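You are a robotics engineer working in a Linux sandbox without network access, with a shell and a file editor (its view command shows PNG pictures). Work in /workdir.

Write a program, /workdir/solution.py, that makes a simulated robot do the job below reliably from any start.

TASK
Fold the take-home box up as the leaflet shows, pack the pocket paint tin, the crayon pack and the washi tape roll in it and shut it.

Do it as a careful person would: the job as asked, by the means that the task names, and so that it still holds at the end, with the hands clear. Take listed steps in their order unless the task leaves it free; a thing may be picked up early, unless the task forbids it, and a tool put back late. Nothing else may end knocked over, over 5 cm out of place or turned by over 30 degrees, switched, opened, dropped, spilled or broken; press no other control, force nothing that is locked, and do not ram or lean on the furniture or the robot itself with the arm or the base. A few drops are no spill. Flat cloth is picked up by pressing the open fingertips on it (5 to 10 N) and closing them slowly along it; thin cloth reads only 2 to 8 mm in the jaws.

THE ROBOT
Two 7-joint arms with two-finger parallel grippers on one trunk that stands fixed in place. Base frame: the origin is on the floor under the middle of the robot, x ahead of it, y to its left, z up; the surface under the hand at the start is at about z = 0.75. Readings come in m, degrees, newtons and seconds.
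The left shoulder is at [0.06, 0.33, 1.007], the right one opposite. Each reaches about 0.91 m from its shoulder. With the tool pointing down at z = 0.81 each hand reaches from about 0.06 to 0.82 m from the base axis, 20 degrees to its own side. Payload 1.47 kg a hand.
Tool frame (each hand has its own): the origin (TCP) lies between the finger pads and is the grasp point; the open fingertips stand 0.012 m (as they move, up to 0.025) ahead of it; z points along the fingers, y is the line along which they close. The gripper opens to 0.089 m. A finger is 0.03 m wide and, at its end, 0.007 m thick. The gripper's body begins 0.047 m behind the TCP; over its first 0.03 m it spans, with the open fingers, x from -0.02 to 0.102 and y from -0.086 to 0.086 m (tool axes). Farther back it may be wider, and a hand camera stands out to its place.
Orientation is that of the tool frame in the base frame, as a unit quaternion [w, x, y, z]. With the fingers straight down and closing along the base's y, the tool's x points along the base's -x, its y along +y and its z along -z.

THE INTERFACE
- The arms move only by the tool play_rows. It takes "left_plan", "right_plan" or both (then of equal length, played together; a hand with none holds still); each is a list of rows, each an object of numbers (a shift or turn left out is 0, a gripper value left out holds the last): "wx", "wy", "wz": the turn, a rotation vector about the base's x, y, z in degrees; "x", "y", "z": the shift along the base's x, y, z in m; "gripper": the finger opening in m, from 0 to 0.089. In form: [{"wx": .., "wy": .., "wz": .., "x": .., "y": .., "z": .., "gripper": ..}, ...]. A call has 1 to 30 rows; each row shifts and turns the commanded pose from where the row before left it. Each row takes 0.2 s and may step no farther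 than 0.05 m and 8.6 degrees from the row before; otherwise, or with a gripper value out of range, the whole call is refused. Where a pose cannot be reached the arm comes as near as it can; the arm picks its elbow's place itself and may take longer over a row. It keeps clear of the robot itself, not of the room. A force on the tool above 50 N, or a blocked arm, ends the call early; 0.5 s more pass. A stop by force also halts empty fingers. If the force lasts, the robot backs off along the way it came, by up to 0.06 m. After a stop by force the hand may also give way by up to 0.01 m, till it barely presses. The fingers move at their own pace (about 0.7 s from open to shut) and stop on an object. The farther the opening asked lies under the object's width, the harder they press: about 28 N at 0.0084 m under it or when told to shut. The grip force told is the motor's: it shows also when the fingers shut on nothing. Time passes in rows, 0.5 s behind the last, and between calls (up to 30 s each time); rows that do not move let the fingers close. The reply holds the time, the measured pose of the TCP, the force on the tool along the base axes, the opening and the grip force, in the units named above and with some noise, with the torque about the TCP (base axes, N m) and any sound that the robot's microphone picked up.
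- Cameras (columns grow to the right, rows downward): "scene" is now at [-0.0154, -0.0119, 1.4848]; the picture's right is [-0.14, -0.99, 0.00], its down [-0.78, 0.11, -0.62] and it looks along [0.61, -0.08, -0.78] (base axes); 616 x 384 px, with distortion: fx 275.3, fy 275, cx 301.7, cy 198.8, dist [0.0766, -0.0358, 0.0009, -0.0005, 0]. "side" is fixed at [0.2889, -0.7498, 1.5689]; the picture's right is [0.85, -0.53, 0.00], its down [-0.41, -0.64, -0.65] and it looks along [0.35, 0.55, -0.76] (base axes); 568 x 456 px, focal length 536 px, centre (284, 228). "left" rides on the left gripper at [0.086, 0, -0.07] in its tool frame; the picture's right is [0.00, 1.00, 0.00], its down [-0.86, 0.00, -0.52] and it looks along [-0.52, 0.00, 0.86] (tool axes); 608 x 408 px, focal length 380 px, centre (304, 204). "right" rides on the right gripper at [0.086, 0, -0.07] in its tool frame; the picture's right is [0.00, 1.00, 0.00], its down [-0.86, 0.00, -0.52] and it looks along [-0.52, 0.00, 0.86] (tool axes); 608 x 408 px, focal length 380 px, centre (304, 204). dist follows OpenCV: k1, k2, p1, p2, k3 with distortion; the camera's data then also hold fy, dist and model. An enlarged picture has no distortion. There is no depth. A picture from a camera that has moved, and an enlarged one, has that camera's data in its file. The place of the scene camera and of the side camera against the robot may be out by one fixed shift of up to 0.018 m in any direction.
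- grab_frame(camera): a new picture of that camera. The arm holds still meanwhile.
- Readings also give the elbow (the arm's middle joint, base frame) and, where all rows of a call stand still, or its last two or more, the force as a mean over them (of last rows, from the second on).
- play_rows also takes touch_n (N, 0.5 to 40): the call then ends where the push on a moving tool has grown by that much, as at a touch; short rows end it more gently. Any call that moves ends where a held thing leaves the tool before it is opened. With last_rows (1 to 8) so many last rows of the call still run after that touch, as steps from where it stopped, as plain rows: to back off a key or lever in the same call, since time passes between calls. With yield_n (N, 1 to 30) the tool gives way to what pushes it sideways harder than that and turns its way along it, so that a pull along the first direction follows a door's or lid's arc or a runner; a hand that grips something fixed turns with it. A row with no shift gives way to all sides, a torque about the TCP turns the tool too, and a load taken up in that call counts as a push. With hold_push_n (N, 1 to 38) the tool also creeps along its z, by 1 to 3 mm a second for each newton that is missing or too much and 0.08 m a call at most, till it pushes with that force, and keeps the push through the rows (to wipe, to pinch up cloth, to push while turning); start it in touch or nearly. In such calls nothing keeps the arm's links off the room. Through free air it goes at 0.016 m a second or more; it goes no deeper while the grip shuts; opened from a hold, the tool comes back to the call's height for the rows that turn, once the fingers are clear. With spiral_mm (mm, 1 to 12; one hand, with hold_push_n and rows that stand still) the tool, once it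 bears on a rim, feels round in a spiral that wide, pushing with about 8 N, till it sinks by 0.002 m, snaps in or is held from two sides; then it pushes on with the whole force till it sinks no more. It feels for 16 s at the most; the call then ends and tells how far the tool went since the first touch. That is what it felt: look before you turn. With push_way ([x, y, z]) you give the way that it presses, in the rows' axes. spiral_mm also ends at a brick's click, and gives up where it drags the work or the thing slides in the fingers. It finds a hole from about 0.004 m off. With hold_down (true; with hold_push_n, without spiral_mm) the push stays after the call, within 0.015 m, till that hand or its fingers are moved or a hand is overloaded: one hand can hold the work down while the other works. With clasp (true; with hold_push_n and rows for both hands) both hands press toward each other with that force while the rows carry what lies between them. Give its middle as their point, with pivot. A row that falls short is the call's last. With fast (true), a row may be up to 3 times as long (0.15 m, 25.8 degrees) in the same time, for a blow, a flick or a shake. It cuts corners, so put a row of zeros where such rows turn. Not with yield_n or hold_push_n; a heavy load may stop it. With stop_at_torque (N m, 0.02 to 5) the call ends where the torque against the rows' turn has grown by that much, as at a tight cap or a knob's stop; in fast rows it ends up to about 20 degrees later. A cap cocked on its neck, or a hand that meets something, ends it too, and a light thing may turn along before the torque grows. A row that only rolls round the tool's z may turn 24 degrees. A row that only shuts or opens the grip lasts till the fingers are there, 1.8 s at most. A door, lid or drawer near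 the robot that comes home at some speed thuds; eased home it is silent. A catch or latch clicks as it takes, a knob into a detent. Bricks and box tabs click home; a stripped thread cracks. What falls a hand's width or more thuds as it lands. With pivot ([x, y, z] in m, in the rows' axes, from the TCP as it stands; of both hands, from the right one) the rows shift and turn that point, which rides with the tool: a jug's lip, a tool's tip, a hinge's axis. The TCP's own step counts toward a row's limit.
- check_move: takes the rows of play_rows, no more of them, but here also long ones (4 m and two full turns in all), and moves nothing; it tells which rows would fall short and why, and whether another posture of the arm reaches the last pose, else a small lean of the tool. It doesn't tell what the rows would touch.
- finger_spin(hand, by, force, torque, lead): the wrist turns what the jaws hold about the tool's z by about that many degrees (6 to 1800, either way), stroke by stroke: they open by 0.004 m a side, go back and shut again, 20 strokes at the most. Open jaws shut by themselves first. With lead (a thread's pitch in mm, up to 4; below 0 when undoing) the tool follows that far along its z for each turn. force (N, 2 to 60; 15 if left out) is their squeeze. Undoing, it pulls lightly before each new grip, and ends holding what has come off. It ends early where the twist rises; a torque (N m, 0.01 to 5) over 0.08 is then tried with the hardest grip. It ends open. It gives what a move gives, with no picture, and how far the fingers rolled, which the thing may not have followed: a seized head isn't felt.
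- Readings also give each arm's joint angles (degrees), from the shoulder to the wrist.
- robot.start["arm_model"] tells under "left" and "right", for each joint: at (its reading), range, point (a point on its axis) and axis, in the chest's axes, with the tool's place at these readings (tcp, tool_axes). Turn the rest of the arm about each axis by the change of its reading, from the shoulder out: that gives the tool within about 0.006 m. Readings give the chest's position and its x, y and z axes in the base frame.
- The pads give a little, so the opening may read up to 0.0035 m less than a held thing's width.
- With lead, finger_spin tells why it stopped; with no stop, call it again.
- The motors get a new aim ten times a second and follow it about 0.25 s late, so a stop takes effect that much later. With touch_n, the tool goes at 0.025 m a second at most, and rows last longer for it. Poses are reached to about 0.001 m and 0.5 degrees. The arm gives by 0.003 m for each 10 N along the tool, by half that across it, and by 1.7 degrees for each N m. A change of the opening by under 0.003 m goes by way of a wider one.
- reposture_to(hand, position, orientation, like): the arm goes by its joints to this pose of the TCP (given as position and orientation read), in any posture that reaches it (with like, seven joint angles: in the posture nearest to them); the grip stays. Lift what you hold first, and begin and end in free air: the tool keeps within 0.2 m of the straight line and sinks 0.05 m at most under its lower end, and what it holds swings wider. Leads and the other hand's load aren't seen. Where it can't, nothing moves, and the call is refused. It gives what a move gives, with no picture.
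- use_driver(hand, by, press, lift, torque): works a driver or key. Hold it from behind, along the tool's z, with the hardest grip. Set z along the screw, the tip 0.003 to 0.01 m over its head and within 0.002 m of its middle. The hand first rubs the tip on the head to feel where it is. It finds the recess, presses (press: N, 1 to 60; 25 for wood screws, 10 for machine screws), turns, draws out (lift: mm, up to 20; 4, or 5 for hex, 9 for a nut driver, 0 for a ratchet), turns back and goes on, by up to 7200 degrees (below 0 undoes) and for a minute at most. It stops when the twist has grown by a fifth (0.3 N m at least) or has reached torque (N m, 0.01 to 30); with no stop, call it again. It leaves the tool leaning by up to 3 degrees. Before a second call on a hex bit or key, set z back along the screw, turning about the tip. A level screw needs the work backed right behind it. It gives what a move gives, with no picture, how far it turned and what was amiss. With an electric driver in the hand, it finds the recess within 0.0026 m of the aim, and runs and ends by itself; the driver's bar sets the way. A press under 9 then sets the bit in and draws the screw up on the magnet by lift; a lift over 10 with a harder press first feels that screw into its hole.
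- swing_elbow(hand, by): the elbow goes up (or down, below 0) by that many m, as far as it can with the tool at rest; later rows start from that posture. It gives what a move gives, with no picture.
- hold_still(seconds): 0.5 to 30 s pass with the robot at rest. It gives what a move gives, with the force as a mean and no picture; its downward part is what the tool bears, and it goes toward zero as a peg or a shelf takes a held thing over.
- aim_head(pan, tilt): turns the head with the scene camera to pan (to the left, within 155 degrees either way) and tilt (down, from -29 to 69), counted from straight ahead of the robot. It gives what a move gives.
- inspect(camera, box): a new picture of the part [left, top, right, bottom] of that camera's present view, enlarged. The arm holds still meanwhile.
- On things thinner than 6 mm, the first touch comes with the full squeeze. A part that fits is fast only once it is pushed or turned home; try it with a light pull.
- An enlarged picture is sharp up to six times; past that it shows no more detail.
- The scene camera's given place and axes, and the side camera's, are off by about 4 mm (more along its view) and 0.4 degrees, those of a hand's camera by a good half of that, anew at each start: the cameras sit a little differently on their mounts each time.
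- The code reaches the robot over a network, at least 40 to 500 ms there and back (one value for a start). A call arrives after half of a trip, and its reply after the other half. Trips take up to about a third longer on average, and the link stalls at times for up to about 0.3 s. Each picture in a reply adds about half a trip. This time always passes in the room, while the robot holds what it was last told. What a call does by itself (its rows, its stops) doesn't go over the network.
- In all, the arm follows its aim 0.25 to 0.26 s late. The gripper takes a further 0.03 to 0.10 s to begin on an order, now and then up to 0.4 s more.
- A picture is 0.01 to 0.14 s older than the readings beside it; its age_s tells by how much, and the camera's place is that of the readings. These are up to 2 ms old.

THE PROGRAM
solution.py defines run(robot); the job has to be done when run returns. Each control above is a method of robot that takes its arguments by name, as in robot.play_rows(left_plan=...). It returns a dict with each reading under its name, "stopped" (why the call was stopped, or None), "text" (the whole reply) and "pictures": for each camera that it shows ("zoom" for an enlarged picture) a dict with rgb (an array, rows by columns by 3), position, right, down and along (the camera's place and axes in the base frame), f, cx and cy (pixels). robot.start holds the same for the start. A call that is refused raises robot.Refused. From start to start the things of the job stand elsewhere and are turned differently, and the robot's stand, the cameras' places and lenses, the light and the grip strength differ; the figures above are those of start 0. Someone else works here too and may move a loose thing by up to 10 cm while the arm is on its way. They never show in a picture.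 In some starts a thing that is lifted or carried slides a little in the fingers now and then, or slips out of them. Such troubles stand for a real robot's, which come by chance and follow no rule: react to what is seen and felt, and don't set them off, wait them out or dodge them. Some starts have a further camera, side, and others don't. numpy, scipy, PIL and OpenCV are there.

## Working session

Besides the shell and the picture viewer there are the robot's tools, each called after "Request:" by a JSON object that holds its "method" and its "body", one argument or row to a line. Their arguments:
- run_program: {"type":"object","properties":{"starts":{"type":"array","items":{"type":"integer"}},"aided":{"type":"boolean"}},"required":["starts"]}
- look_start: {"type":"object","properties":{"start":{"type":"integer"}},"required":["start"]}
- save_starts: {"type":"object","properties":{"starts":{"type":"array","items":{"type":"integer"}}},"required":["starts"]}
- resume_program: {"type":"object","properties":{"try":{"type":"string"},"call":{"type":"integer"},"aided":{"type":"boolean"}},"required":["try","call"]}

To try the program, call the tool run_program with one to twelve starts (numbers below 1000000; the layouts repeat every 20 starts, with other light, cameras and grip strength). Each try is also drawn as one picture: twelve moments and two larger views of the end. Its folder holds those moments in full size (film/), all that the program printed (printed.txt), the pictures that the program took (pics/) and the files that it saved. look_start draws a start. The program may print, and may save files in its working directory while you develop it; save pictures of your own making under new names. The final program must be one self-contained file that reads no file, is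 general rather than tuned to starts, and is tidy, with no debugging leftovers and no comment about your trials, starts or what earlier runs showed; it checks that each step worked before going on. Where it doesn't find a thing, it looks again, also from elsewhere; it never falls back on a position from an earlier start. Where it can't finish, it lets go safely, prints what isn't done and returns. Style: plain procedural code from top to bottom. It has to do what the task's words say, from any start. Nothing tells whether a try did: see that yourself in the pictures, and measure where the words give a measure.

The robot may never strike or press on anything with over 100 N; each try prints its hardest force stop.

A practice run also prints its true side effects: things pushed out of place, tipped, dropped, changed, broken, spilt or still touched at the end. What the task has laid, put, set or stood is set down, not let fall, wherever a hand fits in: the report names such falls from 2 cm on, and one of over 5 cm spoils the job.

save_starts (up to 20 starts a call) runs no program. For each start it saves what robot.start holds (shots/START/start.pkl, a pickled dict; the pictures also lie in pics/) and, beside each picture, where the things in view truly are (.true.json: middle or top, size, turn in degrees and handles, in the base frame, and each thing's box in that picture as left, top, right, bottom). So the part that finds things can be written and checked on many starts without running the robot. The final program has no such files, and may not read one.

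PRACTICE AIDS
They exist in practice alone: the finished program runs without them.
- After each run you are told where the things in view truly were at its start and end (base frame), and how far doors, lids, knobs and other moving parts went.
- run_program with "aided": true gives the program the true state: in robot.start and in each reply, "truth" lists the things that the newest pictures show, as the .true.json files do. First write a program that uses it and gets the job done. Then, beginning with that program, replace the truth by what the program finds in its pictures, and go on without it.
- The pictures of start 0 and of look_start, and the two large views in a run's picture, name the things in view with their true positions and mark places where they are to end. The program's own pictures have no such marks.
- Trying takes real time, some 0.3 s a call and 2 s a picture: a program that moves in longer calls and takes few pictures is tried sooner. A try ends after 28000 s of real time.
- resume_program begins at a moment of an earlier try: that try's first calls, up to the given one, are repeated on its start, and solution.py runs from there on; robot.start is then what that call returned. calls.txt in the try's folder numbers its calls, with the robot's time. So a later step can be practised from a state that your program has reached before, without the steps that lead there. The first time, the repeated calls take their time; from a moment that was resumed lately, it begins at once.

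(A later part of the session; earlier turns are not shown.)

Request:
{"method": "run_program", "body": {
  "starts": [22,23,25,27,28,29,30,51,32,33,35,66],
  "aided": true
}}

```text
start 22: the program ran to its end; ended at 1088 s after 546 calls; force stops 4, the hardest at 50 N; side effects: none; picture: runs/078_start22/film.png
truly, at the start (base frame, m): take-home box middle [0.533, -0.229, 0.751], turned -164.0 degrees; pocket paint tin middle [0.55, 0.133, 0.759], turned -97.0 degrees; take-home box inside top [0.533, -0.231, 0.753], turned -164.0 degrees; crayon pack middle [0.7, -0.055, 0.759], turned -79.0 degrees; washi tape roll middle [0.468, 0.024, 0.759], turned -5.0 degrees; take-home box right side middle [0.429, -0.259, 0.751], turned to -0.0 degrees (shut 90.0, open 0.0); take-home box right front ear middle [0.398, -0.151, 0.751], turned to -0.0 degrees (shut 90.0, open 0.0); take-home box front wall middle [0.502, -0.121, 0.751], turned to -0.0 degrees (shut 90.0, open 0.0); take-home box right back ear middle [0.46, -0.367, 0.751], turned to 0.0 degrees (shut 90.0, open 0.0); take-home box wall top middle [0.493, -0.092, 0.751], turned to -0.0 degrees (shut 90.0, open 0.0); take-home box back wall middle [0.564, -0.338, 0.751], turned to -0.0 degrees (shut 90.0, open 0.0); take-home box inner wall middle [0.485, -0.063, 0.751], turned to -0.0 degrees (shut 90.0, open 0.0); take-home box left side middle [0.637, -0.2, 0.751], turned to -0.0 degrees (shut 90.0, open 0.0); take-home box left front ear middle [0.606, -0.091, 0.751], turned to -0.0 degrees (shut 90.0, open 0.0); take-home box left back ear middle [0.668, -0.308, 0.751], turned to 0.0 degrees (shut 90.0, open 0.0); take-home box right lid wing middle [0.501, -0.472,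 0.751], turned to 0.0 degrees (shut 90.0, open 0.0)
truly, at the end (base frame, m): take-home box middle [0.54, -0.035, 0.751], turned 168.0 degrees; pocket paint tin middle [0.503, -0.06, 0.762], turned -102.0 degrees; take-home box inside top [0.54, -0.037, 0.753], turned 168.0 degrees; crayon pack middle [0.568, -0.07, 0.762], turned -102.0 degrees; washi tape roll middle [0.506, -0.009, 0.774], turned -83.0 degrees
truly, parts that move: take-home box right side turns from 90 (shut) to 0 (open) degrees: -0 at the start, -0 to 158.6 on the way, 90.9 at the end; take-home box right front ear turns from 90 (shut) to 0 (open) degrees: -0 at the start, -69.3 to 155.2 on the way, 89.6 at the end; take-home box front wall turns from 90 (shut) to 0 (open) degrees: -0 at the start, -0 to 90.7 on the way, 89.5 at the end; take-home box right back ear turns from 90 (shut) to 0 (open) degrees: 0 at the start, -69.2 to 164 on the way, 89.8 at the end; take-home box wall top turns from 90 (shut) to 0 (open) degrees: -0 at the start, -0 to 121.4 on the way, 94.3 at the end; take-home box back wall turns from 90 (shut) to 0 (open) degrees: -0 at the start, -0 to 90.5 on the way, 87.6 at the end; take-home box inner wall turns from 90 (shut) to 0 (open) degrees: -0 at the start, -0.1 to 109 on the way, 85 at the end; take-home box left side turns from 90 (shut) to 0 (open) degrees: -0 at the start, -0 to 159.6 on the way, 89.7 at the end
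Trying again: the crayon pack slipped out.
  work [520. -60.   0.]
Could not fold the first side: the right hand was stopped in row 23 (left hand): the force on the tool passed its limit at 50 N (the readings are from after the stop); the commanded pose is now the measured one.
Could not fold the first side: the right hand was stopped in row 23 (left hand): the force on the tool passed its limit at 50 N (the readings are from after the stop); the commanded pose is now the measured one.
Could not fold the first side: the right hand was stopped in row 22 (left hand): the force on the tool passed its limit at 50 N (the readings are from after the stop); the commanded pose is now the measured one.
Trying again: the tape roll slipped out.
Trying again: the fingers met something over the tape roll.
Trying again: the fingers met something over the tape roll.
The box is folded, packed and shut.

start 23: the program ran to its end; ended at 119 s after 72 calls; force stops 0; side effects: none; picture: runs/078_start23/film.png
truly, at the start (base frame, m): take-home box middle [0.555, -0.304, 0.751], turned -179.0 degrees; pocket paint tin middle [0.383, 0.116, 0.759], turned -26.0 degrees; take-home box inside top [0.555, -0.305, 0.753], turned -179.0 degrees; crayon pack middle [0.497, 0.159, 0.759], turned -34.0 degrees; washi tape roll middle [0.548, -0.05, 0.759], turned -12.0 degrees; take-home box right side middle [0.447, -0.305, 0.751], turned to -0.0 degrees (shut 90.0, open 0.0); take-home box right front ear middle [0.445, -0.193, 0.751], turned to -0.0 degrees (shut 90.0, open 0.0); take-home box right back ear middle [0.449, -0.418, 0.751], turned to 0.0 degrees (shut 90.0, open 0.0); take-home box front wall middle [0.553, -0.19, 0.751], turned to -0.0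 degrees (shut 90.0, open 0.0); take-home box wall top middle [0.553, -0.161, 0.751], turned to -0.0 degrees (shut 90.0, open 0.0); take-home box back wall middle [0.557, -0.417, 0.751], turned to -0.0 degrees (shut 90.0, open 0.0); take-home box inner wall middle [0.552, -0.131, 0.751], turned to -0.0 degrees (shut 90.0, open 0.0); take-home box left side middle [0.663, -0.302, 0.751], turned to -0.0 degrees (shut 90.0, open 0.0); take-home box left front ear middle [0.661, -0.19, 0.751], turned to -0.0 degrees (shut 90.0, open 0.0); take-home box right lid wing middle [0.461, -0.53, 0.751], turned to 0.0 degrees (shut 90.0, open 0.0); take-home box left back ear middle [0.665, -0.415, 0.751], turned to 0.0 degrees (shut 90.0, open 0.0)
truly, at the end (base frame, m): take-home box middle [0.555, -0.304, 0.751], turned -179.0 degrees; pocket paint tin middle [0.383, 0.116, 0.759], turned -26.0 degrees; take-home box inside top [0.555, -0.305, 0.753], turned -179.0 degrees; crayon pack middle [0.497, 0.159, 0.759], turned -34.0 degrees; washi tape roll middle [0.548, -0.05, 0.759], turned -12.0 degrees; take-home box right lid wing middle [0.461, -0.53, 0.751], turned to 0.0 degrees (shut 90.0, open 0.0); take-home box right back ear middle [0.449, -0.418, 0.751], turned to 0.0 degrees (shut 90.0, open 0.0); take-home box right side middle [0.447, -0.305, 0.751], turned to -0.0 degrees (shut 90.0, open 0.0); take-home box lid middle [0.558, -0.525, 0.751], turned to 0.0 degrees (shut 90.0, open 0.0); take-home box back wall middle [0.557, -0.417, 0.751], turned to -0.0 degrees (shut 90.0, open 0.0); take-home box lid flap middle [0.56, -0.628, 0.751], turned to 0.0 degrees (shut 90.0, open 0.0); take-home box left lid wing middle [0.656, -0.527, 0.751], turned to 0.0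 degrees (shut 90.0, open 0.0); take-home box right front ear middle [0.445, -0.193, 0.751], turned to -0.0 degrees (shut 90.0, open 0.0); folded painting t-shirt middle [0.689, 0.526, 0.781], turned -89.0 degrees; take-home box left back ear middle [0.665, -0.415, 0.751], turned to 0.0 degrees (shut 90.0, open 0.0)
truly, parts that move: take-home box right side turns from 90 (shut) to 0 (open) degrees: -0 at the start, -0 to -0 on the way, -0 at the end; take-home box right front ear turns from 90 (shut) to 0 (open) degrees: -0 at the start, -0 to -0 on the way, -0 at the end; take-home box right back ear turns from 90 (shut) to 0 (open) degrees: 0 at the start, 0 to 0 on the way, 0 at the end; take-home box front wall turns from 90 (shut) to 0 (open) degrees: -0 at the start, -0 to -0 on the way, -0 at the end; take-home box wall top turns from 90 (shut) to 0 (open) degrees: -0 at the start, -0 to -0 on the way, -0 at the end; take-home box back wall turns from 90 (shut) to 0 (open) degrees: -0 at the start, -0 to -0 on the way, -0 at the end; take-home box inner wall turns from 90 (shut) to 0 (open) degrees: -0 at the start, -0 to -0 on the way, -0 at the end; take-home box left side turns from 90 (shut) to 0 (open) degrees: -0 at the start, -0 to -0 on the way, -0 at the end
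Could not find the blank: the cameras do not agree on the blank.
Could not find the blank: the cameras do not agree on the blank.
Could not find the blank: the cameras do not agree on the blank.
Could not find the blank: the cameras do not agree on the blank.
Not done: find the blank, make room, fold the first side, slide the box within reach, fold the second side, fold the back ears, fold the front ears, fold and lock the front wall, raise the back wall, fold the near wing, fold the far wing, fold the flap, pack the items, shut the lid.

start 25: the program ran to its end; ended at 822 s after 466 calls; force stops 1, the hardest at 50 N; side effects: none; picture: runs/078_start25/film.png
truly, at the start (base frame, m): take-home box middle [0.506, -0.105, 0.751], turned -172.0 degrees; pocket paint tin middle [0.598, 0.121, 0.759], turned 28.0 degrees; take-home box inside top [0.506, -0.107, 0.753], turned -172.0 degrees; crayon pack middle [0.393, 0.154, 0.759], turned 177.0 degrees; washi tape roll middle [0.354, 0.072, 0.759], turned -161.0 degrees; take-home box right back ear middle [0.415, -0.232, 0.751], turned to 0.0 degrees (shut 90.0, open 0.0); take-home box right side middle [0.399, -0.121, 0.751], turned to -0.0 degrees (shut 90.0, open 0.0); take-home box back wall middle [0.522, -0.217, 0.751], turned to -0.0 degrees (shut 90.0, open 0.0); take-home box right lid wing middle [0.442, -0.341, 0.751], turned to 0.0 degrees (shut 90.0, open 0.0); take-home box inner wall middle [0.481, 0.066, 0.751], turned to -0.0 degrees (shut 90.0, open 0.0); take-home box right front ear middle [0.382, -0.009, 0.751], turned to -0.0 degrees (shut 90.0, open 0.0); take-home box lid middle [0.538, -0.324, 0.751], turned to 0.0 degrees (shut 90.0, open 0.0); take-home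 box wall top middle [0.485, 0.037, 0.751], turned to -0.0 degrees (shut 90.0, open 0.0); take-home box front wall middle [0.489, 0.007, 0.751], turned to -0.0 degrees (shut 90.0, open 0.0); take-home box left back ear middle [0.629, -0.201, 0.751], turned to 0.0 degrees (shut 90.0, open 0.0); take-home box left side middle [0.613, -0.089, 0.751], turned to -0.0 degrees (shut 90.0, open 0.0)
truly, at the end (base frame, m): take-home box middle [0.46, -0.097, 0.751], turned -179.0 degrees; pocket paint tin middle [0.43, -0.131, 0.762], turned 91.0 degrees; take-home box inside top [0.46, -0.099, 0.753], turned -179.0 degrees; crayon pack middle [0.492, -0.12, 0.762], turned 91.0 degrees; washi tape roll middle [0.442, -0.055, 0.762], turned 143.0 degrees; take-home box right back ear middle [0.409, -0.181, 0.778], turned to 89.5 degrees (shut 90.0, open 0.0); take-home box back wall middle [0.462, -0.185, 0.778], turned to 87.6 degrees (shut 90.0, open 0.0)
truly, parts that move: take-home box right back ear turns from 90 (shut) to 0 (open) degrees: 0 at the start, -72 to 166.3 on the way, 89.5 at the end; take-home box right side turns from 90 (shut) to 0 (open) degrees: -0 at the start, -0 to 159.4 on the way, 89.6 at the end; take-home box back wall turns from 90 (shut) to 0 (open) degrees: -0 at the start, -0.1 to 90.5 on the way, 87.6 at the end; take-home box right lid wing turns from 90 (shut) to 0 (open) degrees: 0 at the start, 0 to 169.1 on the way, 89.8 at the end; take-home box inner wall turns from 90 (shut) to 0 (open) degrees: -0 at the start, -1.6 to 107 on the way, 85.5 at the end; take-home box right front ear turns from 90 (shut) to 0 (open) degrees: -0 at the start, -72 to 156.2 on the way, 89.6 at the end; take-home box lid turns from 90 (shut) to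 0 (open) degrees: 0 at the start, -0.3 to 92.7 on the way, 92.7 at the end; take-home box wall top turns from 90 (shut) to 0 (open) degrees: -0 at the start, -0 to 121.7 on the way, 93.7 at the end
  work [ 460. -100.    0.]
Could not fold the first side: the right hand was stopped in row 24 (left hand): the force on the tool passed its limit at 50 N (the readings are from after the stop); the commanded pose is now the measured one.
Could not fold the far wing: the far wing did not come up.
The box is folded, packed and shut.

start 27: the program ran to its end; ended at 706 s after 391 calls; force stops 1, the hardest at 50 N; side effects: none; picture: runs/078_start27/film.png
truly, at the start (base frame, m): take-home box middle [0.469, -0.135, 0.751], turned 164.0 degrees; pocket paint tin middle [0.474, 0.206, 0.759], turned 72.0 degrees; take-home box inside top [0.469, -0.136, 0.753], turned 164.0 degrees; crayon pack middle [0.673, 0.221, 0.759], turned 165.0 degrees; washi tape roll middle [0.373, 0.113, 0.759], turned 45.0 degrees; take-home box right side middle [0.365, -0.104, 0.751], turned to -0.0 degrees (shut 90.0, open 0.0); take-home box front wall middle [0.501, -0.026, 0.751], turned to -0.0 degrees (shut 90.0, open 0.0); take-home box right front ear middle [0.397, 0.004, 0.751], turned to -0.0 degrees (shut 90.0, open 0.0); take-home box wall top middle [0.509, 0.003, 0.751], turned to -0.0 degrees (shut 90.0, open 0.0); take-home box left side middle [0.573, -0.165, 0.751], turned to -0.0 degrees (shut 90.0, open 0.0); take-home box back wall middle [0.438, -0.243, 0.751], turned to -0.0 degrees (shut 90.0, open 0.0); take-home box inner wall middle [0.517, 0.031, 0.751], turned to -0.0 degrees (shut 90.0, open 0.0); take-home box left front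 ear middle [0.604, -0.057, 0.751], turned to -0.0 degrees (shut 90.0, open 0.0); take-home box right back ear middle [0.334, -0.213, 0.751], turned to 0.0 degrees (shut 90.0, open 0.0); take-home box left back ear middle [0.542, -0.273, 0.751], turned to 0.0 degrees (shut 90.0, open 0.0); take-home box lid middle [0.408, -0.347, 0.751], turned to 0.0 degrees (shut 90.0, open 0.0)
truly, at the end (base frame, m): take-home box middle [0.455, -0.11, 0.751], turned -178.0 degrees; pocket paint tin middle [0.474, 0.206, 0.759], turned 72.0 degrees; take-home box inside top [0.456, -0.112, 0.753], turned -178.0 degrees; crayon pack middle [0.673, 0.221, 0.759], turned 165.0 degrees; washi tape roll middle [0.352, 0.155, 0.759], turned 46.0 degrees; take-home box lid flap middle [0.466, -0.434, 0.752], turned to 0.0 degrees (shut 90.0, open 0.0); take-home box right lid wing middle [0.365, -0.338, 0.752], turned to 0.0 degrees (shut 90.0, open 0.0); take-home box lid middle [0.463, -0.331, 0.752], turned to -0.1 degrees (shut 90.0, open 0.0); take-home box left lid wing middle [0.56, -0.332, 0.752], turned to 0.1 degrees (shut 90.0, open 0.0); take-home box right back ear middle [0.405, -0.196, 0.779], turned to 87.6 degrees (shut 90.0, open 0.0); take-home box back wall middle [0.459, -0.223, 0.752], turned to 0.1 degrees (shut 90.0, open 0.0); take-home box left back ear middle [0.514, -0.193, 0.781], turned to 86.4 degrees (shut 90.0, open 0.0)
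truly, parts that move: take-home box right side turns from 90 (shut) to 0 (open) degrees: -0 at the start, -0 to 160.3 on the way, 88.6 at the end; take-home box front wall turns from 90 (shut) to 0 (open) degrees: -0 at the start, -0.3 to 90.5 on the way, 51.8 at the end; take-home box right front ear turns from 90 (shut) to 0 (open) degrees: -0 at the start, -75.1 to 156.2 on the way, 86.2 at the end; take-home box wall top turns from 90 (shut) to 0 (open) degrees: -0 at the start, -0 to 59 on the way, 31.1 at the end; take-home box left side turns from 90 (shut) to 0 (open) degrees: -0 at the start, -0 to 157.7 on the way, 82.9 at the end; take-home box back wall turns from 90 (shut) to 0 (open) degrees: -0 at the start, -0.1 to 0.3 on the way, 0.1 at the end; take-home box inner wall turns from 90 (shut) to 0 (open) degrees: -0 at the start, -1.6 to 124.5 on the way, 73.2 at the end; take-home box left front ear turns from 90 (shut) to 0 (open) degrees: -0 at the start, -64.4 to 155.8 on the way, 82.4 at the end
  work [ 450. -110.    0.]
Could not fold the first side: the right hand was stopped in row 24 (left hand): the force on the tool passed its limit at 50 N (the readings are from after the stop); the commanded pose is now the measured one.
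Could not fold and lock the front wall: the tabs are not in their slots.
Could not fold and lock the front wall: the tabs are not in their slots.
Could not fold and lock the front wall: the tabs are not in their slots.
Could not fold and lock the front wall: the tabs are not in their slots.
Not done: fold and lock the front wall, raise the back wall, fold the near wing, fold the far wing, fold the flap, pack the items, shut the lid.

start 28: the program ran to its end; ended at 186 s after 142 calls; force stops 0; side effects: none; picture: runs/078_start28/film.png
truly, at the start (base frame, m): take-home box middle [0.521, -0.175, 0.751], turned 175.0 degrees; pocket paint tin middle [0.538, 0.287, 0.759], turned -56.0 degrees; take-home box inside top [0.521, -0.177, 0.753], turned 175.0 degrees; crayon pack middle [0.581, 0.148, 0.759], turned -72.0 degrees; washi tape roll middle [0.493, 0.088, 0.759], turned 75.0 degrees; take-home box right side middle [0.413, -0.165, 0.751], turned to -0.0 degrees (shut 90.0, open 0.0); take-home box right back ear middle [0.403, -0.277, 0.751], turned to 0.0 degrees (shut 90.0, open 0.0); take-home box back wall middle [0.511, -0.288, 0.751], turned to -0.0 degrees (shut 90.0, open 0.0); take-home box inner wall middle [0.537, -0.003, 0.751], turned to -0.0 degrees (shut 90.0, open 0.0); take-home box right front ear middle [0.424, -0.053, 0.751], turned to -0.0 degrees (shut 90.0, open 0.0); take-home box right lid wing middle [0.403, -0.389, 0.751], turned to 0.0 degrees (shut 90.0, open 0.0); take-home box wall top middle [0.535, -0.032, 0.751], turned to -0.0 degrees (shut 90.0, open 0.0); take-home box front wall middle [0.532, -0.062, 0.751], turned to -0.0 degrees (shut 90.0, open 0.0); take-home box lid middle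 [0.501, -0.395, 0.751], turned to 0.0 degrees (shut 90.0, open 0.0); take-home box left side middle [0.629, -0.185, 0.751], turned to -0.0 degrees (shut 90.0, open 0.0); take-home box left back ear middle [0.618, -0.297, 0.751], turned to 0.0 degrees (shut 90.0, open 0.0)
truly, at the end (base frame, m): take-home box middle [0.521, -0.175, 0.751], turned 175.0 degrees; pocket paint tin middle [0.538, 0.287, 0.759], turned -56.0 degrees; take-home box inside top [0.521, -0.177, 0.753], turned 175.0 degrees; crayon pack middle [0.544, 0.109, 0.759], turned -73.0 degrees; washi tape roll middle [0.493, 0.088, 0.759], turned 75.0 degrees; take-home box right lid wing middle [0.403, -0.389, 0.751], turned to 0.0 degrees (shut 90.0, open 0.0); take-home box lid flap middle [0.491, -0.498, 0.751], turned to 0.0 degrees (shut 90.0, open 0.0); take-home box lid middle [0.501, -0.395, 0.751], turned to 0.0 degrees (shut 90.0, open 0.0); take-home box right back ear middle [0.403, -0.277, 0.751], turned to 0.0 degrees (shut 90.0, open 0.0); take-home box back wall middle [0.511, -0.288, 0.751], turned to -0.0 degrees (shut 90.0, open 0.0); take-home box left lid wing middle [0.597, -0.408, 0.751], turned to 0.0 degrees (shut 90.0, open 0.0)
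truly, parts that move: take-home box right side turns from 90 (shut) to 0 (open) degrees: -0 at the start, -0 to -0 on the way, -0 at the end; take-home box right back ear turns from 90 (shut) to 0 (open) degrees: 0 at the start, 0 to 0 on the way, 0 at the end; take-home box back wall turns from 90 (shut) to 0 (open) degrees: -0 at the start, -0 to -0 on the way, -0 at the end; take-home box inner wall turns from 90 (shut) to 0 (open) degrees: -0 at the start, -0 to -0 on the way, -0 at the end; take-home box right front ear turns from 90 (shut) to 0 (open) degrees: -0 at the start, -0 to -0 on the way, -0 at the end; take-home box right lid wing turns from 90 (shut) to 0 (open) degrees: 0 at the start, 0 to 0 on the way, 0 at the end; take-home box wall top turns from 90 (shut) to 0 (open) degrees: -0 at the start, -0 to -0 on the way, -0 at the end; take-home box front wall turns from 90 (shut) to 0 (open) degrees: -0 at the start, -0 to -0 on the way, -0 at the end
Trying again: the fingers met something over the crayon pack.
Trying again: the fingers met something over the crayon pack.
Trying again: the fingers met something over the crayon pack.
Trying again: the fingers met something over the crayon pack.
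Could not make room: the crayon pack could not be moved.
Could not make room: the tape roll was not found.
Could not make room: the tape roll was not found.
Could not make room: the tape roll was not found.
Not done: make room, fold the first side, slide the box within reach, fold the second side, fold the back ears, fold the front ears, fold and lock the front wall, raise the back wall, fold the near wing, fold the far wing, fold the flap, pack the items, shut the lid.

start 29: the program ran to its end; ended at 783 s after 448 calls; force stops 1, the hardest at 50 N; side effects: none; picture: runs/078_start29/film.png
truly, at the start (base frame, m): take-home box middle [0.473, -0.188, 0.751], turned 172.0 degrees; pocket paint tin middle [0.507, 0.24, 0.759], turned -123.0 degrees; take-home box inside top [0.473, -0.19, 0.753], turned 172.0 degrees; crayon pack middle [0.544, 0.082, 0.759], turned -95.0 degrees; washi tape roll middle [0.415, 0.09, 0.759], turned -125.0 degrees; take-home box right side middle [0.366, -0.173, 0.751], turned to -0.0 degrees (shut 90.0, open 0.0); take-home box front wall middle [0.49, -0.076, 0.751], turned to -0.0 degrees (shut 90.0, open 0.0); take-home box right front ear middle [0.383, -0.061, 0.751], turned to -0.0 degrees (shut 90.0, open 0.0); take-home box wall top middle [0.494, -0.046, 0.751], turned to -0.0 degrees (shut 90.0, open 0.0); take-home box back wall middle [0.457, -0.3, 0.751], turned to -0.0 degrees (shut 90.0, open 0.0); take-home box right back ear middle [0.35, -0.284, 0.751], turned to 0.0 degrees (shut 90.0, open 0.0); take-home box left side middle [0.58, -0.203, 0.751], turned to -0.0 degrees (shut 90.0, open 0.0); take-home box inner wall middle [0.498, -0.017, 0.751], turned to -0.0 degrees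 (shut 90.0, open 0.0); take-home box left front ear middle [0.596, -0.092, 0.751], turned to -0.0 degrees (shut 90.0, open 0.0); take-home box left back ear middle [0.564, -0.315, 0.751], turned to 0.0 degrees (shut 90.0, open 0.0); take-home box lid middle [0.442, -0.407, 0.751], turned to -0.0 degrees (shut 90.0, open 0.0)
truly, at the end (base frame, m): take-home box middle [0.472, -0.102, 0.751], turned 179.0 degrees; pocket paint tin middle [0.439, -0.133, 0.762], turned -90.0 degrees; take-home box inside top [0.472, -0.104, 0.753], turned 179.0 degrees; crayon pack middle [0.503, -0.129, 0.762], turned -91.0 degrees; washi tape roll middle [0.455, -0.061, 0.762], turned 135.0 degrees; take-home box right back ear middle [0.419, -0.185, 0.778], turned to 89.5 degrees (shut 90.0, open 0.0); take-home box back wall middle [0.471, -0.19, 0.778], turned to 87.6 degrees (shut 90.0, open 0.0)
truly, parts that move: take-home box right side turns from 90 (shut) to 0 (open) degrees: -0 at the start, -0 to 160.2 on the way, 89.8 at the end; take-home box front wall turns from 90 (shut) to 0 (open) degrees: -0 at the start, -0 to 90.6 on the way, 89.5 at the end; take-home box right front ear turns from 90 (shut) to 0 (open) degrees: -0 at the start, -74.8 to 155.2 on the way, 89.6 at the end; take-home box wall top turns from 90 (shut) to 0 (open) degrees: -0 at the start, -0 to 120.1 on the way, 93.8 at the end; take-home box back wall turns from 90 (shut) to 0 (open) degrees: -0 at the start, -0.3 to 90.5 on the way, 87.6 at the end; take-home box right back ear turns from 90 (shut) to 0 (open) degrees: 0 at the start, -74.7 to 166.2 on the way, 89.5 at the end; take-home box left side turns from 90 (shut) to 0 (open) degrees: -0 at the start, -0 to 155.3 on the way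, 89.7 at the end; take-home box inner wall turns from 90 (shut) to 0 (open) degrees: -0 at the start, -0 to 108.4 on the way, 85.4 at the end
  work [ 470. -100.    0.]
Could not fold the first side: the right hand was stopped in row 24 (left hand): the force on the tool passed its limit at 50 N (the readings are from after the stop); the commanded pose is now the measured one.
Trying again: the tape roll slipped out.
The box is folded, packed and shut.

start 30: the program ran to its end; ended at 796 s after 419 calls; force stops 0; side effects: none; picture: runs/078_start30/film.png
truly, at the start (base frame, m): take-home box middle [0.516, -0.171, 0.751], turned 155.0 degrees; pocket paint tin middle [0.467, 0.125, 0.759], turned -51.0 degrees; take-home box inside top [0.515, -0.172, 0.753], turned 155.0 degrees; crayon pack middle [0.692, 0.108, 0.759], turned -137.0 degrees; washi tape roll middle [0.629, 0.201, 0.759], turned 63.0 degrees; take-home box right side middle [0.417, -0.125, 0.751], turned to -0.0 degrees (shut 90.0, open 0.0); take-home box right back ear middle [0.37, -0.227, 0.751], turned to 0.0 degrees (shut 90.0, open 0.0); take-home box back wall middle [0.468, -0.273, 0.751], turned to -0.0 degrees (shut 90.0, open 0.0); take-home box right front ear middle [0.465, -0.023, 0.751], turned to -0.0 degrees (shut 90.0, open 0.0); take-home box right lid wing middle [0.332, -0.333, 0.751], turned to 0.0 degrees (shut 90.0, open 0.0); take-home box front wall middle [0.563, -0.068, 0.751], turned to -0.0 degrees (shut 90.0, open 0.0); take-home box lid middle [0.422, -0.371, 0.751], turned to 0.0 degrees (shut 90.0, open 0.0); take-home box left side middle [0.614, -0.216, 0.751], turned to -0.0 degrees (shut 90.0, open 0.0); take-home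 box left back ear middle [0.566, -0.318, 0.751], turned to 0.0 degrees (shut 90.0, open 0.0); take-home box wall top middle [0.576, -0.041, 0.751], turned to -0.0 degrees (shut 90.0, open 0.0); take-home box inner wall middle [0.588, -0.014, 0.751], turned to -0.0 degrees (shut 90.0, open 0.0)
truly, at the end (base frame, m): take-home box middle [0.479, -0.083, 0.751], turned -179.0 degrees; pocket paint tin middle [0.445, -0.117, 0.762], turned -88.0 degrees; take-home box inside top [0.479, -0.085, 0.753], turned -179.0 degrees; crayon pack middle [0.512, -0.108, 0.762], turned -88.0 degrees; washi tape roll middle [0.457, -0.043, 0.762], turned 15.0 degrees; take-home box right back ear middle [0.429, -0.168, 0.778], turned to 89.4 degrees (shut 90.0, open 0.0); take-home box back wall middle [0.481, -0.171, 0.778], turned to 87.6 degrees (shut 90.0, open 0.0)
truly, parts that move: take-home box right side turns from 90 (shut) to 0 (open) degrees: -0 at the start, -0 to 158.6 on the way, 89.3 at the end; take-home box right back ear turns from 90 (shut) to 0 (open) degrees: 0 at the start, -69.6 to 164.5 on the way, 89.4 at the end; take-home box back wall turns from 90 (shut) to 0 (open) degrees: -0 at the start, -0 to 90.5 on the way, 87.6 at the end; take-home box right front ear turns from 90 (shut) to 0 (open) degrees: -0 at the start, -69.6 to 155.1 on the way, 89.6 at the end; take-home box right lid wing turns from 90 (shut) to 0 (open) degrees: 0 at the start, 0 to 160 on the way, 88 at the end; take-home box front wall turns from 90 (shut) to 0 (open) degrees: -0 at the start, -0 to 90.6 on the way, 89.5 at the end; take-home box lid turns from 90 (shut) to 0 (open) degrees: 0 at the start, -0.3 to 92.4 on the way, 92.4 at the end; take-home box left side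 turns from 90 (shut) to 0 (open) degrees: -0 at the start, -0 to 155.7 on the way, 89.3 at the end
  work [480. -90.   2.]
Could not fold the far wing: the far wing did not come up.
The box is folded, packed and shut.

start 51: the program ran to its end; ended at 41 s after 32 calls; force stops 0; side effects: none; picture: runs/078_start51/film.png
truly, at the start (base frame, m): take-home box middle [0.43, -0.298, 0.751], turned -169.0 degrees; pocket paint tin middle [0.39, 0.173, 0.759], turned -114.0 degrees; take-home box inside top [0.431, -0.299, 0.753], turned -169.0 degrees; crayon pack middle [0.566, -0.051, 0.759], turned 10.0 degrees; washi tape roll middle [0.297, -0.018, 0.759], turned 42.0 degrees; take-home box back wall middle [0.452, -0.409, 0.751], turned to -0.0 degrees (shut 90.0, open 0.0); take-home box right side middle [0.324, -0.318, 0.751], turned to -0.0 degrees (shut 90.0, open 0.0); take-home box right back ear middle [0.345, -0.428, 0.751], turned to 0.0 degrees (shut 90.0, open 0.0); take-home box left side middle [0.537, -0.277, 0.751], turned to -0.0 degrees (shut 90.0, open 0.0); take-home box left back ear middle [0.558, -0.388, 0.751], turned to 0.0 degrees (shut 90.0, open 0.0); take-home box front wall middle [0.409, -0.186, 0.751], turned to -0.0 degrees (shut 90.0, open 0.0); take-home box right front ear middle [0.303, -0.207, 0.751], turned to -0.0 degrees (shut 90.0, open 0.0); take-home box lid middle [0.472, -0.515, 0.751], turned to 0.0 degrees (shut 90.0, open 0.0); take-home box right lid wing middle [0.377, -0.537, 0.751], turned to 0.0 degrees (shut 90.0, open 0.0); take-home box wall top middle [0.404, -0.157, 0.751], turned to -0.0 degrees (shut 90.0, open 0.0); take-home box left front ear middle [0.516, -0.167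, 0.751], turned to -0.0 degrees (shut 90.0, open 0.0)
truly, at the end (base frame, m): take-home box middle [0.43, -0.298, 0.751], turned -169.0 degrees; pocket paint tin middle [0.39, 0.173, 0.759], turned -114.0 degrees; take-home box inside top [0.431, -0.299, 0.753], turned -169.0 degrees; crayon pack middle [0.566, -0.051, 0.759], turned 10.0 degrees; washi tape roll middle [0.297, -0.018, 0.759], turned 42.0 degrees; take-home box right lid wing middle [0.377, -0.537, 0.751], turned to 0.0 degrees (shut 90.0, open 0.0); take-home box right back ear middle [0.345, -0.428, 0.751], turned to 0.0 degrees (shut 90.0, open 0.0); take-home box lid middle [0.472, -0.515, 0.751], turned to 0.0 degrees (shut 90.0, open 0.0); take-home box back wall middle [0.452, -0.409, 0.751], turned to -0.0 degrees (shut 90.0, open 0.0); take-home box right side middle [0.324, -0.318, 0.751], turned to -0.0 degrees (shut 90.0, open 0.0); take-home box lid flap middle [0.491, -0.616, 0.751], turned to 0.0 degrees (shut 90.0, open 0.0); take-home box left lid wing middle [0.568, -0.5, 0.751], turned to 0.0 degrees (shut 90.0, open 0.0); take-home box left back ear middle [0.558, -0.388, 0.751], turned to 0.0 degrees (shut 90.0, open 0.0); folded painting t-shirt middle [0.639, 0.525, 0.781], turned -89.0 degrees; take-home box right front ear middle [0.303, -0.207, 0.751], turned to -0.0 degrees (shut 90.0, open 0.0); take-home box left side middle [0.537, -0.277, 0.751], turned to -0.0 degrees (shut 90.0, open 0.0)
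truly, parts that move: take-home box back wall turns from 90 (shut) to 0 (open) degrees: -0 at the start, -0 to -0 on the way, -0 at the end; take-home box right side turns from 90 (shut) to 0 (open) degrees: -0 at the start, -0 to -0 on the way, -0 at the end; take-home box right back ear turns from 90 (shut) to 0 (open) degrees: 0 at the start, 0 to 0 on the way, 0 at the end; take-home box left side turns from 90 (shut) to 0 (open) degrees: -0 at the start, -0 to -0 on the way, -0 at the end; take-home box left back ear turns from 90 (shut) to 0 (open) degrees: 0 at the start, 0 to 0 on the way, 0 at the end; take-home box front wall turns from 90 (shut) to 0 (open) degrees: -0 at the start, -0 to -0 on the way, -0 at the end; take-home box right front ear turns from 90 (shut) to 0 (open) degrees: -0 at the start, -0 to -0 on the way, -0 at the end; take-home box lid turns from 90 (shut) to 0 (open) degrees: 0 at the start, 0 to 0 on the way, 0 at the end
  >> 6 right hand out of reach, approached as far as the arm can: row 17 (row 17: the arm would meet the robot's body; short by 0.005 m and 8.0 degrees)
Could not find the blank: the blank was not found.
Could not find the blank: the blank was not found.
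Could not find the blank: the blank was not found.
Could not find the blank: the blank was not found.
Not done: find the blank, make room, fold the first side, slide the box within reach, fold the second side, fold the back ears, fold the front ears, fold and lock the front wall, raise the back wall, fold the near wing, fold the far wing, fold the flap, pack the items, shut the lid.

start 32: the program ran to its end; ended at 670 s after 345 calls; force stops 0; side effects: none; picture: runs/078_start32/film.png
truly, at the start (base frame, m): take-home box middle [0.452, -0.082, 0.751], turned -166.0 degrees; pocket paint tin middle [0.487, 0.203, 0.759], turned 154.0 degrees; take-home box inside top [0.453, -0.084, 0.753], turned -166.0 degrees; crayon pack middle [0.686, 0.113, 0.759], turned -118.0 degrees; washi tape roll middle [0.363, 0.16, 0.759], turned -82.0 degrees; take-home box back wall middle [0.481, -0.192, 0.751], turned to -0.0 degrees (shut 90.0, open 0.0); take-home box right side middle [0.348, -0.109, 0.751], turned to -0.0 degrees (shut 90.0, open 0.0); take-home box right back ear middle [0.376, -0.218, 0.751], turned to 0.0 degrees (shut 90.0, open 0.0); take-home box inner wall middle [0.409, 0.085, 0.751], turned to -0.0 degrees (shut 90.0, open 0.0); take-home box left side middle [0.557, -0.055, 0.751], turned to -0.0 degrees (shut 90.0, open 0.0); take-home box left back ear middle [0.585, -0.164, 0.751], turned to 0.0 degrees (shut 90.0, open 0.0); take-home box wall top middle [0.417, 0.057, 0.751], turned to -0.0 degrees (shut 90.0, open 0.0); take-home box lid middle [0.508, -0.296, 0.751], turned to 0.0 degrees (shut 90.0, open 0.0); take-home box front wall middle [0.424, 0.028, 0.751], turned to -0.0 degrees (shut 90.0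, open 0.0); take-home box right lid wing middle [0.414, -0.324, 0.751], turned to 0.0 degrees (shut 90.0, open 0.0); take-home box right front ear middle [0.32, 0.0, 0.751], turned to -0.0 degrees (shut 90.0, open 0.0)
truly, at the end (base frame, m): take-home box middle [0.441, -0.118, 0.751], turned -178.0 degrees; pocket paint tin middle [0.487, 0.203, 0.759], turned 154.0 degrees; take-home box inside top [0.441, -0.12, 0.753], turned -178.0 degrees; crayon pack middle [0.686, 0.113, 0.759], turned -118.0 degrees; washi tape roll middle [0.363, 0.16, 0.759], turned -82.0 degrees; take-home box lid flap middle [0.45, -0.443, 0.752], turned to 0.0 degrees (shut 90.0, open 0.0); take-home box right lid wing middle [0.35, -0.346, 0.752], turned to 0.0 degrees (shut 90.0, open 0.0); take-home box lid middle [0.447, -0.34, 0.752], turned to -0.1 degrees (shut 90.0, open 0.0); take-home box left lid wing middle [0.545, -0.34, 0.752], turned to 0.0 degrees (shut 90.0, open 0.0); take-home box right back ear middle [0.389, -0.205, 0.78], turned to 86.5 degrees (shut 90.0, open 0.0); take-home box back wall middle [0.444, -0.232, 0.752], turned to 0.1 degrees (shut 90.0, open 0.0); take-home box left back ear middle [0.499, -0.202, 0.781], turned to 86.1 degrees (shut 90.0, open 0.0)
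truly, parts that move: take-home box back wall turns from 90 (shut) to 0 (open) degrees: -0 at the start, -0.1 to 0.3 on the way, 0.1 at the end; take-home box right side turns from 90 (shut) to 0 (open) degrees: -0 at the start, -0 to 160.1 on the way, 85.3 at the end; take-home box right back ear turns from 90 (shut) to 0 (open) degrees: 0 at the start, -74.4 to 163.4 on the way, 86.5 at the end; take-home box inner wall turns from 90 (shut) to 0 (open) degrees: -0 at the start, -1.6 to 125 on the way, 72.4 at the end; take-home box left side turns from 90 (shut) to 0 (open) degrees: -0 at the start, -0 to 157 on the way, 84 at the end; take-home box left back ear turns from 90 (shut) to 0 (open) degrees: 0 at the start, -62.3 to 163.2 on the way, 86.1 at the end; take-home box wall top turns from 90 (shut) to 0 (open) degrees: -0 at the start, -0 to 59.3 on the way, 32.9 at the end; take-home box lid turns from 90 (shut) to 0 (open) degrees: 0 at the start, -0.3 to 0.1 on the way, -0.1 at the end
  work [ 440. -120.    2.]
Could not fold and lock the front wall: the tabs are not in their slots.
Could not fold and lock the front wall: the tabs are not in their slots.
Could not fold and lock the front wall: the tabs are not in their slots.
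Could not fold and lock the front wall: the tabs are not in their slots.
Not done: fold and lock the front wall, raise the back wall, fold the near wing, fold the far wing, fold the flap, pack the items, shut the lid.

start 33: the program ran to its end; ended at 689 s after 401 calls; force stops 0; side effects: none; picture: runs/078_start33/film.png
truly, at the start (base frame, m): take-home box middle [0.565, -0.163, 0.751], turned -170.0 degrees; pocket paint tin middle [0.445, 0.148, 0.759], turned -5.0 degrees; take-home box inside top [0.565, -0.165, 0.753], turned -170.0 degrees; crayon pack middle [0.615, 0.158, 0.759], turned 79.0 degrees; washi tape roll middle [0.561, 0.303, 0.759], turned -30.0 degrees; take-home box right side middle [0.458, -0.182, 0.751], turned to -0.0 degrees (shut 90.0, open 0.0); take-home box right front ear middle [0.438, -0.071, 0.751], turned to -0.0 degrees (shut 90.0, open 0.0); take-home box front wall middle [0.545, -0.051, 0.751], turned to -0.0 degrees (shut 90.0, open 0.0); take-home box wall top middle [0.539, -0.022, 0.751], turned to -0.0 degrees (shut 90.0, open 0.0); take-home box right back ear middle [0.479, -0.293, 0.751], turned to 0.0 degrees (shut 90.0, open 0.0); take-home box inner wall middle [0.534, 0.007, 0.751], turned to -0.0 degrees (shut 90.0, open 0.0); take-home box back wall middle [0.585, -0.274, 0.751], turned to -0.0 degrees (shut 90.0, open 0.0); take-home box left side middle [0.671, -0.143, 0.751], turned to -0.0 degrees (shut 90.0, open 0.0); take-home box left front ear middle [0.651, -0.033, 0.751], turned to -0.0 degrees (shut 90.0, open 0.0); take-home box right lid wing middle [0.509, -0.401, 0.751], turned to 0.0 degrees (shut 90.0, open 0.0); take-home box left back ear middle [0.691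, -0.254, 0.751], turned to 0.0 degrees (shut 90.0, open 0.0)
truly, at the end (base frame, m): take-home box middle [0.467, -0.089, 0.751], turned 180.0 degrees; pocket paint tin middle [0.435, -0.125, 0.762], turned -90.0 degrees; take-home box inside top [0.467, -0.091, 0.753], turned 180.0 degrees; crayon pack middle [0.5, -0.117, 0.762], turned 90.0 degrees; washi tape roll middle [0.451, -0.049, 0.762], turned -84.0 degrees; take-home box right back ear middle [0.415, -0.172, 0.778], turned to 89.5 degrees (shut 90.0, open 0.0); take-home box back wall middle [0.467, -0.177, 0.778], turned to 87.6 degrees (shut 90.0, open 0.0)
truly, parts that move: take-home box right side turns from 90 (shut) to 0 (open) degrees: -0 at the start, -0 to 159.6 on the way, 89.6 at the end; take-home box right front ear turns from 90 (shut) to 0 (open) degrees: -0 at the start, -72.9 to 156.9 on the way, 89.6 at the end; take-home box front wall turns from 90 (shut) to 0 (open) degrees: -0 at the start, -0 to 91.2 on the way, 89.5 at the end; take-home box wall top turns from 90 (shut) to 0 (open) degrees: -0 at the start, -0.1 to 123.5 on the way, 93.7 at the end; take-home box right back ear turns from 90 (shut) to 0 (open) degrees: 0 at the start, -72.9 to 163.5 on the way, 89.5 at the end; take-home box inner wall turns from 90 (shut) to 0 (open) degrees: -0 at the start, -1.5 to 106.7 on the way, 85.5 at the end; take-home box back wall turns from 90 (shut) to 0 (open) degrees: -0 at the start, -0.1 to 90.5 on the way, 87.6 at the end; take-home box left side turns from 90 (shut) to 0 (open) degrees: -0 at the start, -0 to 155.8 on the way, 89.6 at the end
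  work [470. -90.   0.]
The box is folded, packed and shut.

start 35: the program ran to its end; ended at 792 s after 410 calls; force stops 0; side effects: none; picture: runs/078_start35/film.png
truly, at the start (base frame, m): take-home box middle [0.534, -0.188, 0.751], turned -176.0 degrees; pocket paint tin middle [0.459, 0.109, 0.759], turned 85.0 degrees; take-home box inside top [0.534, -0.189, 0.753], turned -176.0 degrees; crayon pack middle [0.596, 0.254, 0.759], turned 3.0 degrees; washi tape roll middle [0.615, 0.07, 0.759], turned -56.0 degrees; take-home box inner wall middle [0.522, -0.015, 0.751], turned to -0.0 degrees (shut 90.0, open 0.0); take-home box right side middle [0.426, -0.195, 0.751], turned to -0.0 degrees (shut 90.0, open 0.0); take-home box wall top middle [0.524, -0.045, 0.751], turned to -0.0 degrees (shut 90.0, open 0.0); take-home box right back ear middle [0.434, -0.308, 0.751], turned to 0.0 degrees (shut 90.0, open 0.0); take-home box right front ear middle [0.418, -0.083, 0.751], turned to -0.0 degrees (shut 90.0, open 0.0); take-home box front wall middle [0.526, -0.075, 0.751], turned to -0.0 degrees (shut 90.0, open 0.0); take-home box back wall middle [0.542, -0.301, 0.751], turned to -0.0 degrees (shut 90.0, open 0.0); take-home box right lid wing middle [0.453, -0.419, 0.751], turned to 0.0 degrees (shut 90.0, open 0.0); take-home box left front ear middle [0.634, -0.068, 0.751], turned to -0.0 degrees (shut 90.0, open 0.0); take-home box left side middle [0.642, -0.18, 0.751], turned to -0.0 degrees (shut 90.0, open 0.0); take-home box lid middle [0.55, -0.408, 0.751], turned to 0.0 degrees (shut 90.0, open 0.0)
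truly, at the end (base frame, m): take-home box middle [0.483, -0.087, 0.751], turned -178.0 degrees; pocket paint tin middle [0.452, -0.122, 0.762], turned 93.0 degrees; take-home box inside top [0.483, -0.089, 0.753], turned -178.0 degrees; crayon pack middle [0.518, -0.115, 0.762], turned 92.0 degrees; washi tape roll middle [0.46, -0.048, 0.762], turned -98.0 degrees; take-home box right back ear middle [0.434, -0.173, 0.778], turned to 89.5 degrees (shut 90.0, open 0.0); take-home box back wall middle [0.487, -0.175, 0.778], turned to 87.6 degrees (shut 90.0, open 0.0)
truly, parts that move: take-home box inner wall turns from 90 (shut) to 0 (open) degrees: -0 at the start, -1.6 to 110.5 on the way, 88.3 at the end; take-home box right side turns from 90 (shut) to 0 (open) degrees: -0 at the start, -0 to 159.2 on the way, 89.3 at the end; take-home box wall top turns from 90 (shut) to 0 (open) degrees: -0 at the start, -0.1 to 108.7 on the way, 90.9 at the end; take-home box right back ear turns from 90 (shut) to 0 (open) degrees: 0 at the start, -71.4 to 163.5 on the way, 89.5 at the end; take-home box right front ear turns from 90 (shut) to 0 (open) degrees: -0 at the start, -71.4 to 155.8 on the way, 89.6 at the end; take-home box front wall turns from 90 (shut) to 0 (open) degrees: -0 at the start, -0 to 90.6 on the way, 89.5 at the end; take-home box back wall turns from 90 (shut) to 0 (open) degrees: -0 at the start, -0 to 90.5 on the way, 87.6 at the end; take-home box right lid wing turns from 90 (shut) to 0 (open) degrees: 0 at the start, 0 to 165.6 on the way, 90.1 at the end
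  work [480. -90.   2.]
The box is folded, packed and shut.

start 66: the program ran to its end; ended at 979 s after 476 calls; force stops 0; side effects: none; picture: runs/078_start66/film.png
truly, at the start (base frame, m): take-home box middle [0.329, -0.009, 0.751], turned 177.0 degrees; pocket paint tin middle [0.358, 0.286, 0.759], turned -119.0 degrees; take-home box inside top [0.329, -0.011, 0.753], turned 177.0 degrees; crayon pack middle [0.534, 0.259, 0.759], turned -67.0 degrees; washi tape roll middle [0.545, 0.153, 0.759], turned 142.0 degrees; take-home box left side middle [0.437, -0.015, 0.751], turned to -0.0 degrees (shut 90.0, open 0.0); take-home box left back ear middle [0.43, -0.128, 0.751], turned to 0.0 degrees (shut 90.0, open 0.0); box leaflet middle [0.643, -0.226, 0.883], turned -108.0 degrees; take-home box left front ear middle [0.443, 0.097, 0.751], turned to -0.0 degrees (shut 90.0, open 0.0); take-home box back wall middle [0.322, -0.122, 0.751], turned to -0.0 degrees (shut 90.0, open 0.0); take-home box left lid wing middle [0.413, -0.239, 0.751], turned to 0.0 degrees (shut 90.0, open 0.0); take-home box front wall middle [0.336, 0.104, 0.751], turned to -0.0 degrees (shut 90.0, open 0.0); take-home box wall top middle [0.337, 0.134, 0.751], turned to -0.0 degrees (shut 90.0, open 0.0); take-home box lid middle [0.316, -0.23, 0.751], turned to 0.0 degrees (shut 90.0, open 0.0); take-home box inner wall middle [0.339, 0.163, 0.751], turned to -0.0 degrees (shut 90.0, open 0.0); take-home box right side middle [0.221, -0.002, 0.751], turned to -0.0 degrees (shut 90.0, open 0.0)
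truly, at the end (base frame, m): take-home box middle [0.354, -0.022, 0.751], turned -169.0 degrees; pocket paint tin middle [0.331, -0.059, 0.762], turned -79.0 degrees; take-home box inside top [0.355, -0.024, 0.753], turned -169.0 degrees; crayon pack middle [0.391, -0.042, 0.762], turned -79.0 degrees; washi tape roll middle [0.329, 0.018, 0.762], turned 108.0 degrees; folded painting t-shirt middle [0.589, 0.675, 0.781], turned -89.0 degrees; take-home box wall top middle [0.338, 0.06, 0.804], turned to 93.2 degrees (shut 90.0, open 0.0); take-home box left front ear middle [0.39, 0.07, 0.778], turned to 89.6 degrees (shut 90.0, open 0.0)
truly, parts that move: take-home box left side turns from 90 (shut) to 0 (open) degrees: -0 at the start, -0 to 159.1 on the way, 89.6 at the end; take-home box left back ear turns from 90 (shut) to 0 (open) degrees: 0 at the start, -71.1 to 163.3 on the way, 89.5 at the end; take-home box left front ear turns from 90 (shut) to 0 (open) degrees: -0 at the start, -71.2 to 155.5 on the way, 89.6 at the end; take-home box back wall turns from 90 (shut) to 0 (open) degrees: -0 at the start, -0.1 to 90.5 on the way, 87.6 at the end; take-home box left lid wing turns from 90 (shut) to 0 (open) degrees: 0 at the start, 0 to 167 on the way, 90.8 at the end; take-home box front wall turns from 90 (shut) to 0 (open) degrees: -0 at the start, -0 to 90.6 on the way, 89.5 at the end; take-home box wall top turns from 90 (shut) to 0 (open) degrees: -0 at the start, -0 to 119 on the way, 93.2 at the end; take-home box lid turns from 90 (shut) to 0 (open) degrees: 0 at the start, -0.3 to 92.3 on the way, 92.3 at the end
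  work [350. -20.  10.]
  >> 274 right hand out of reach, approached as far as the arm can: row 8 (row 8: joint 2, 4 at its end (1 is at the shoulder); short by 0.004 m and 2.0 degrees)
  >> 275 right hand out of reach, approached as far as the arm can: row 1 (row 1: joint 2, 4 at its end (1 is at the shoulder); short by 0.004 m and 3.0 degrees)
  >> 284 right hand out of reach, approached as far as the arm can: row 9 (row 9: the arm would meet the robot's body; short by 0.005 m and 2.0 degrees)
  >> 285 right hand out of reach, approached as far as the arm can: row 1 (row 1: joint 4 at its end (1 is at the shoulder); short by 0.011 m and 4.0 degrees)
  >> 286 right hand out of reach, approached as far as the arm can: row 1 (row 1: joint 4 at its end (1 is at the shoulder); short by 0.016 m and 6.0 degrees)
Could not fold the near wing: the right hand cannot reach there.
  >> 308 right hand out of reach, approached as far as the arm can: row 9 (row 9: the arm would meet the robot's body; short by 0.004 m and 2.0 degrees)
  >> 309 right hand out of reach, approached as far as the arm can: row 1 (row 1: joint 4 at its end (1 is at the shoulder); short by 0.009 m and 4.0 degrees)
  >> 310 right hand out of reach, approached as far as the arm can: row 1 (row 1: the arm would meet the robot's body; short by 0.014 m and 6.0 degrees)
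Could not fold the near wing: the right hand cannot reach there.
  >> 332 right hand out of reach, approached as far as the arm can: row 9 (row 9: the arm would meet the robot's body; short by 0.004 m and 1.0 degrees)
  >> 333 right hand out of reach, approached as far as the arm can: row 1 (row 1: the arm would meet the robot's body; short by 0.01 m and 4.0 degrees)
  >> 334 right hand out of reach, approached as far as the arm can: row 1 (row 1: the arm would meet the robot's body; short by 0.013 m and 5.0 degrees)
Could not fold the near wing: the right hand cannot reach there.
The box is folded, packed and shut.
```

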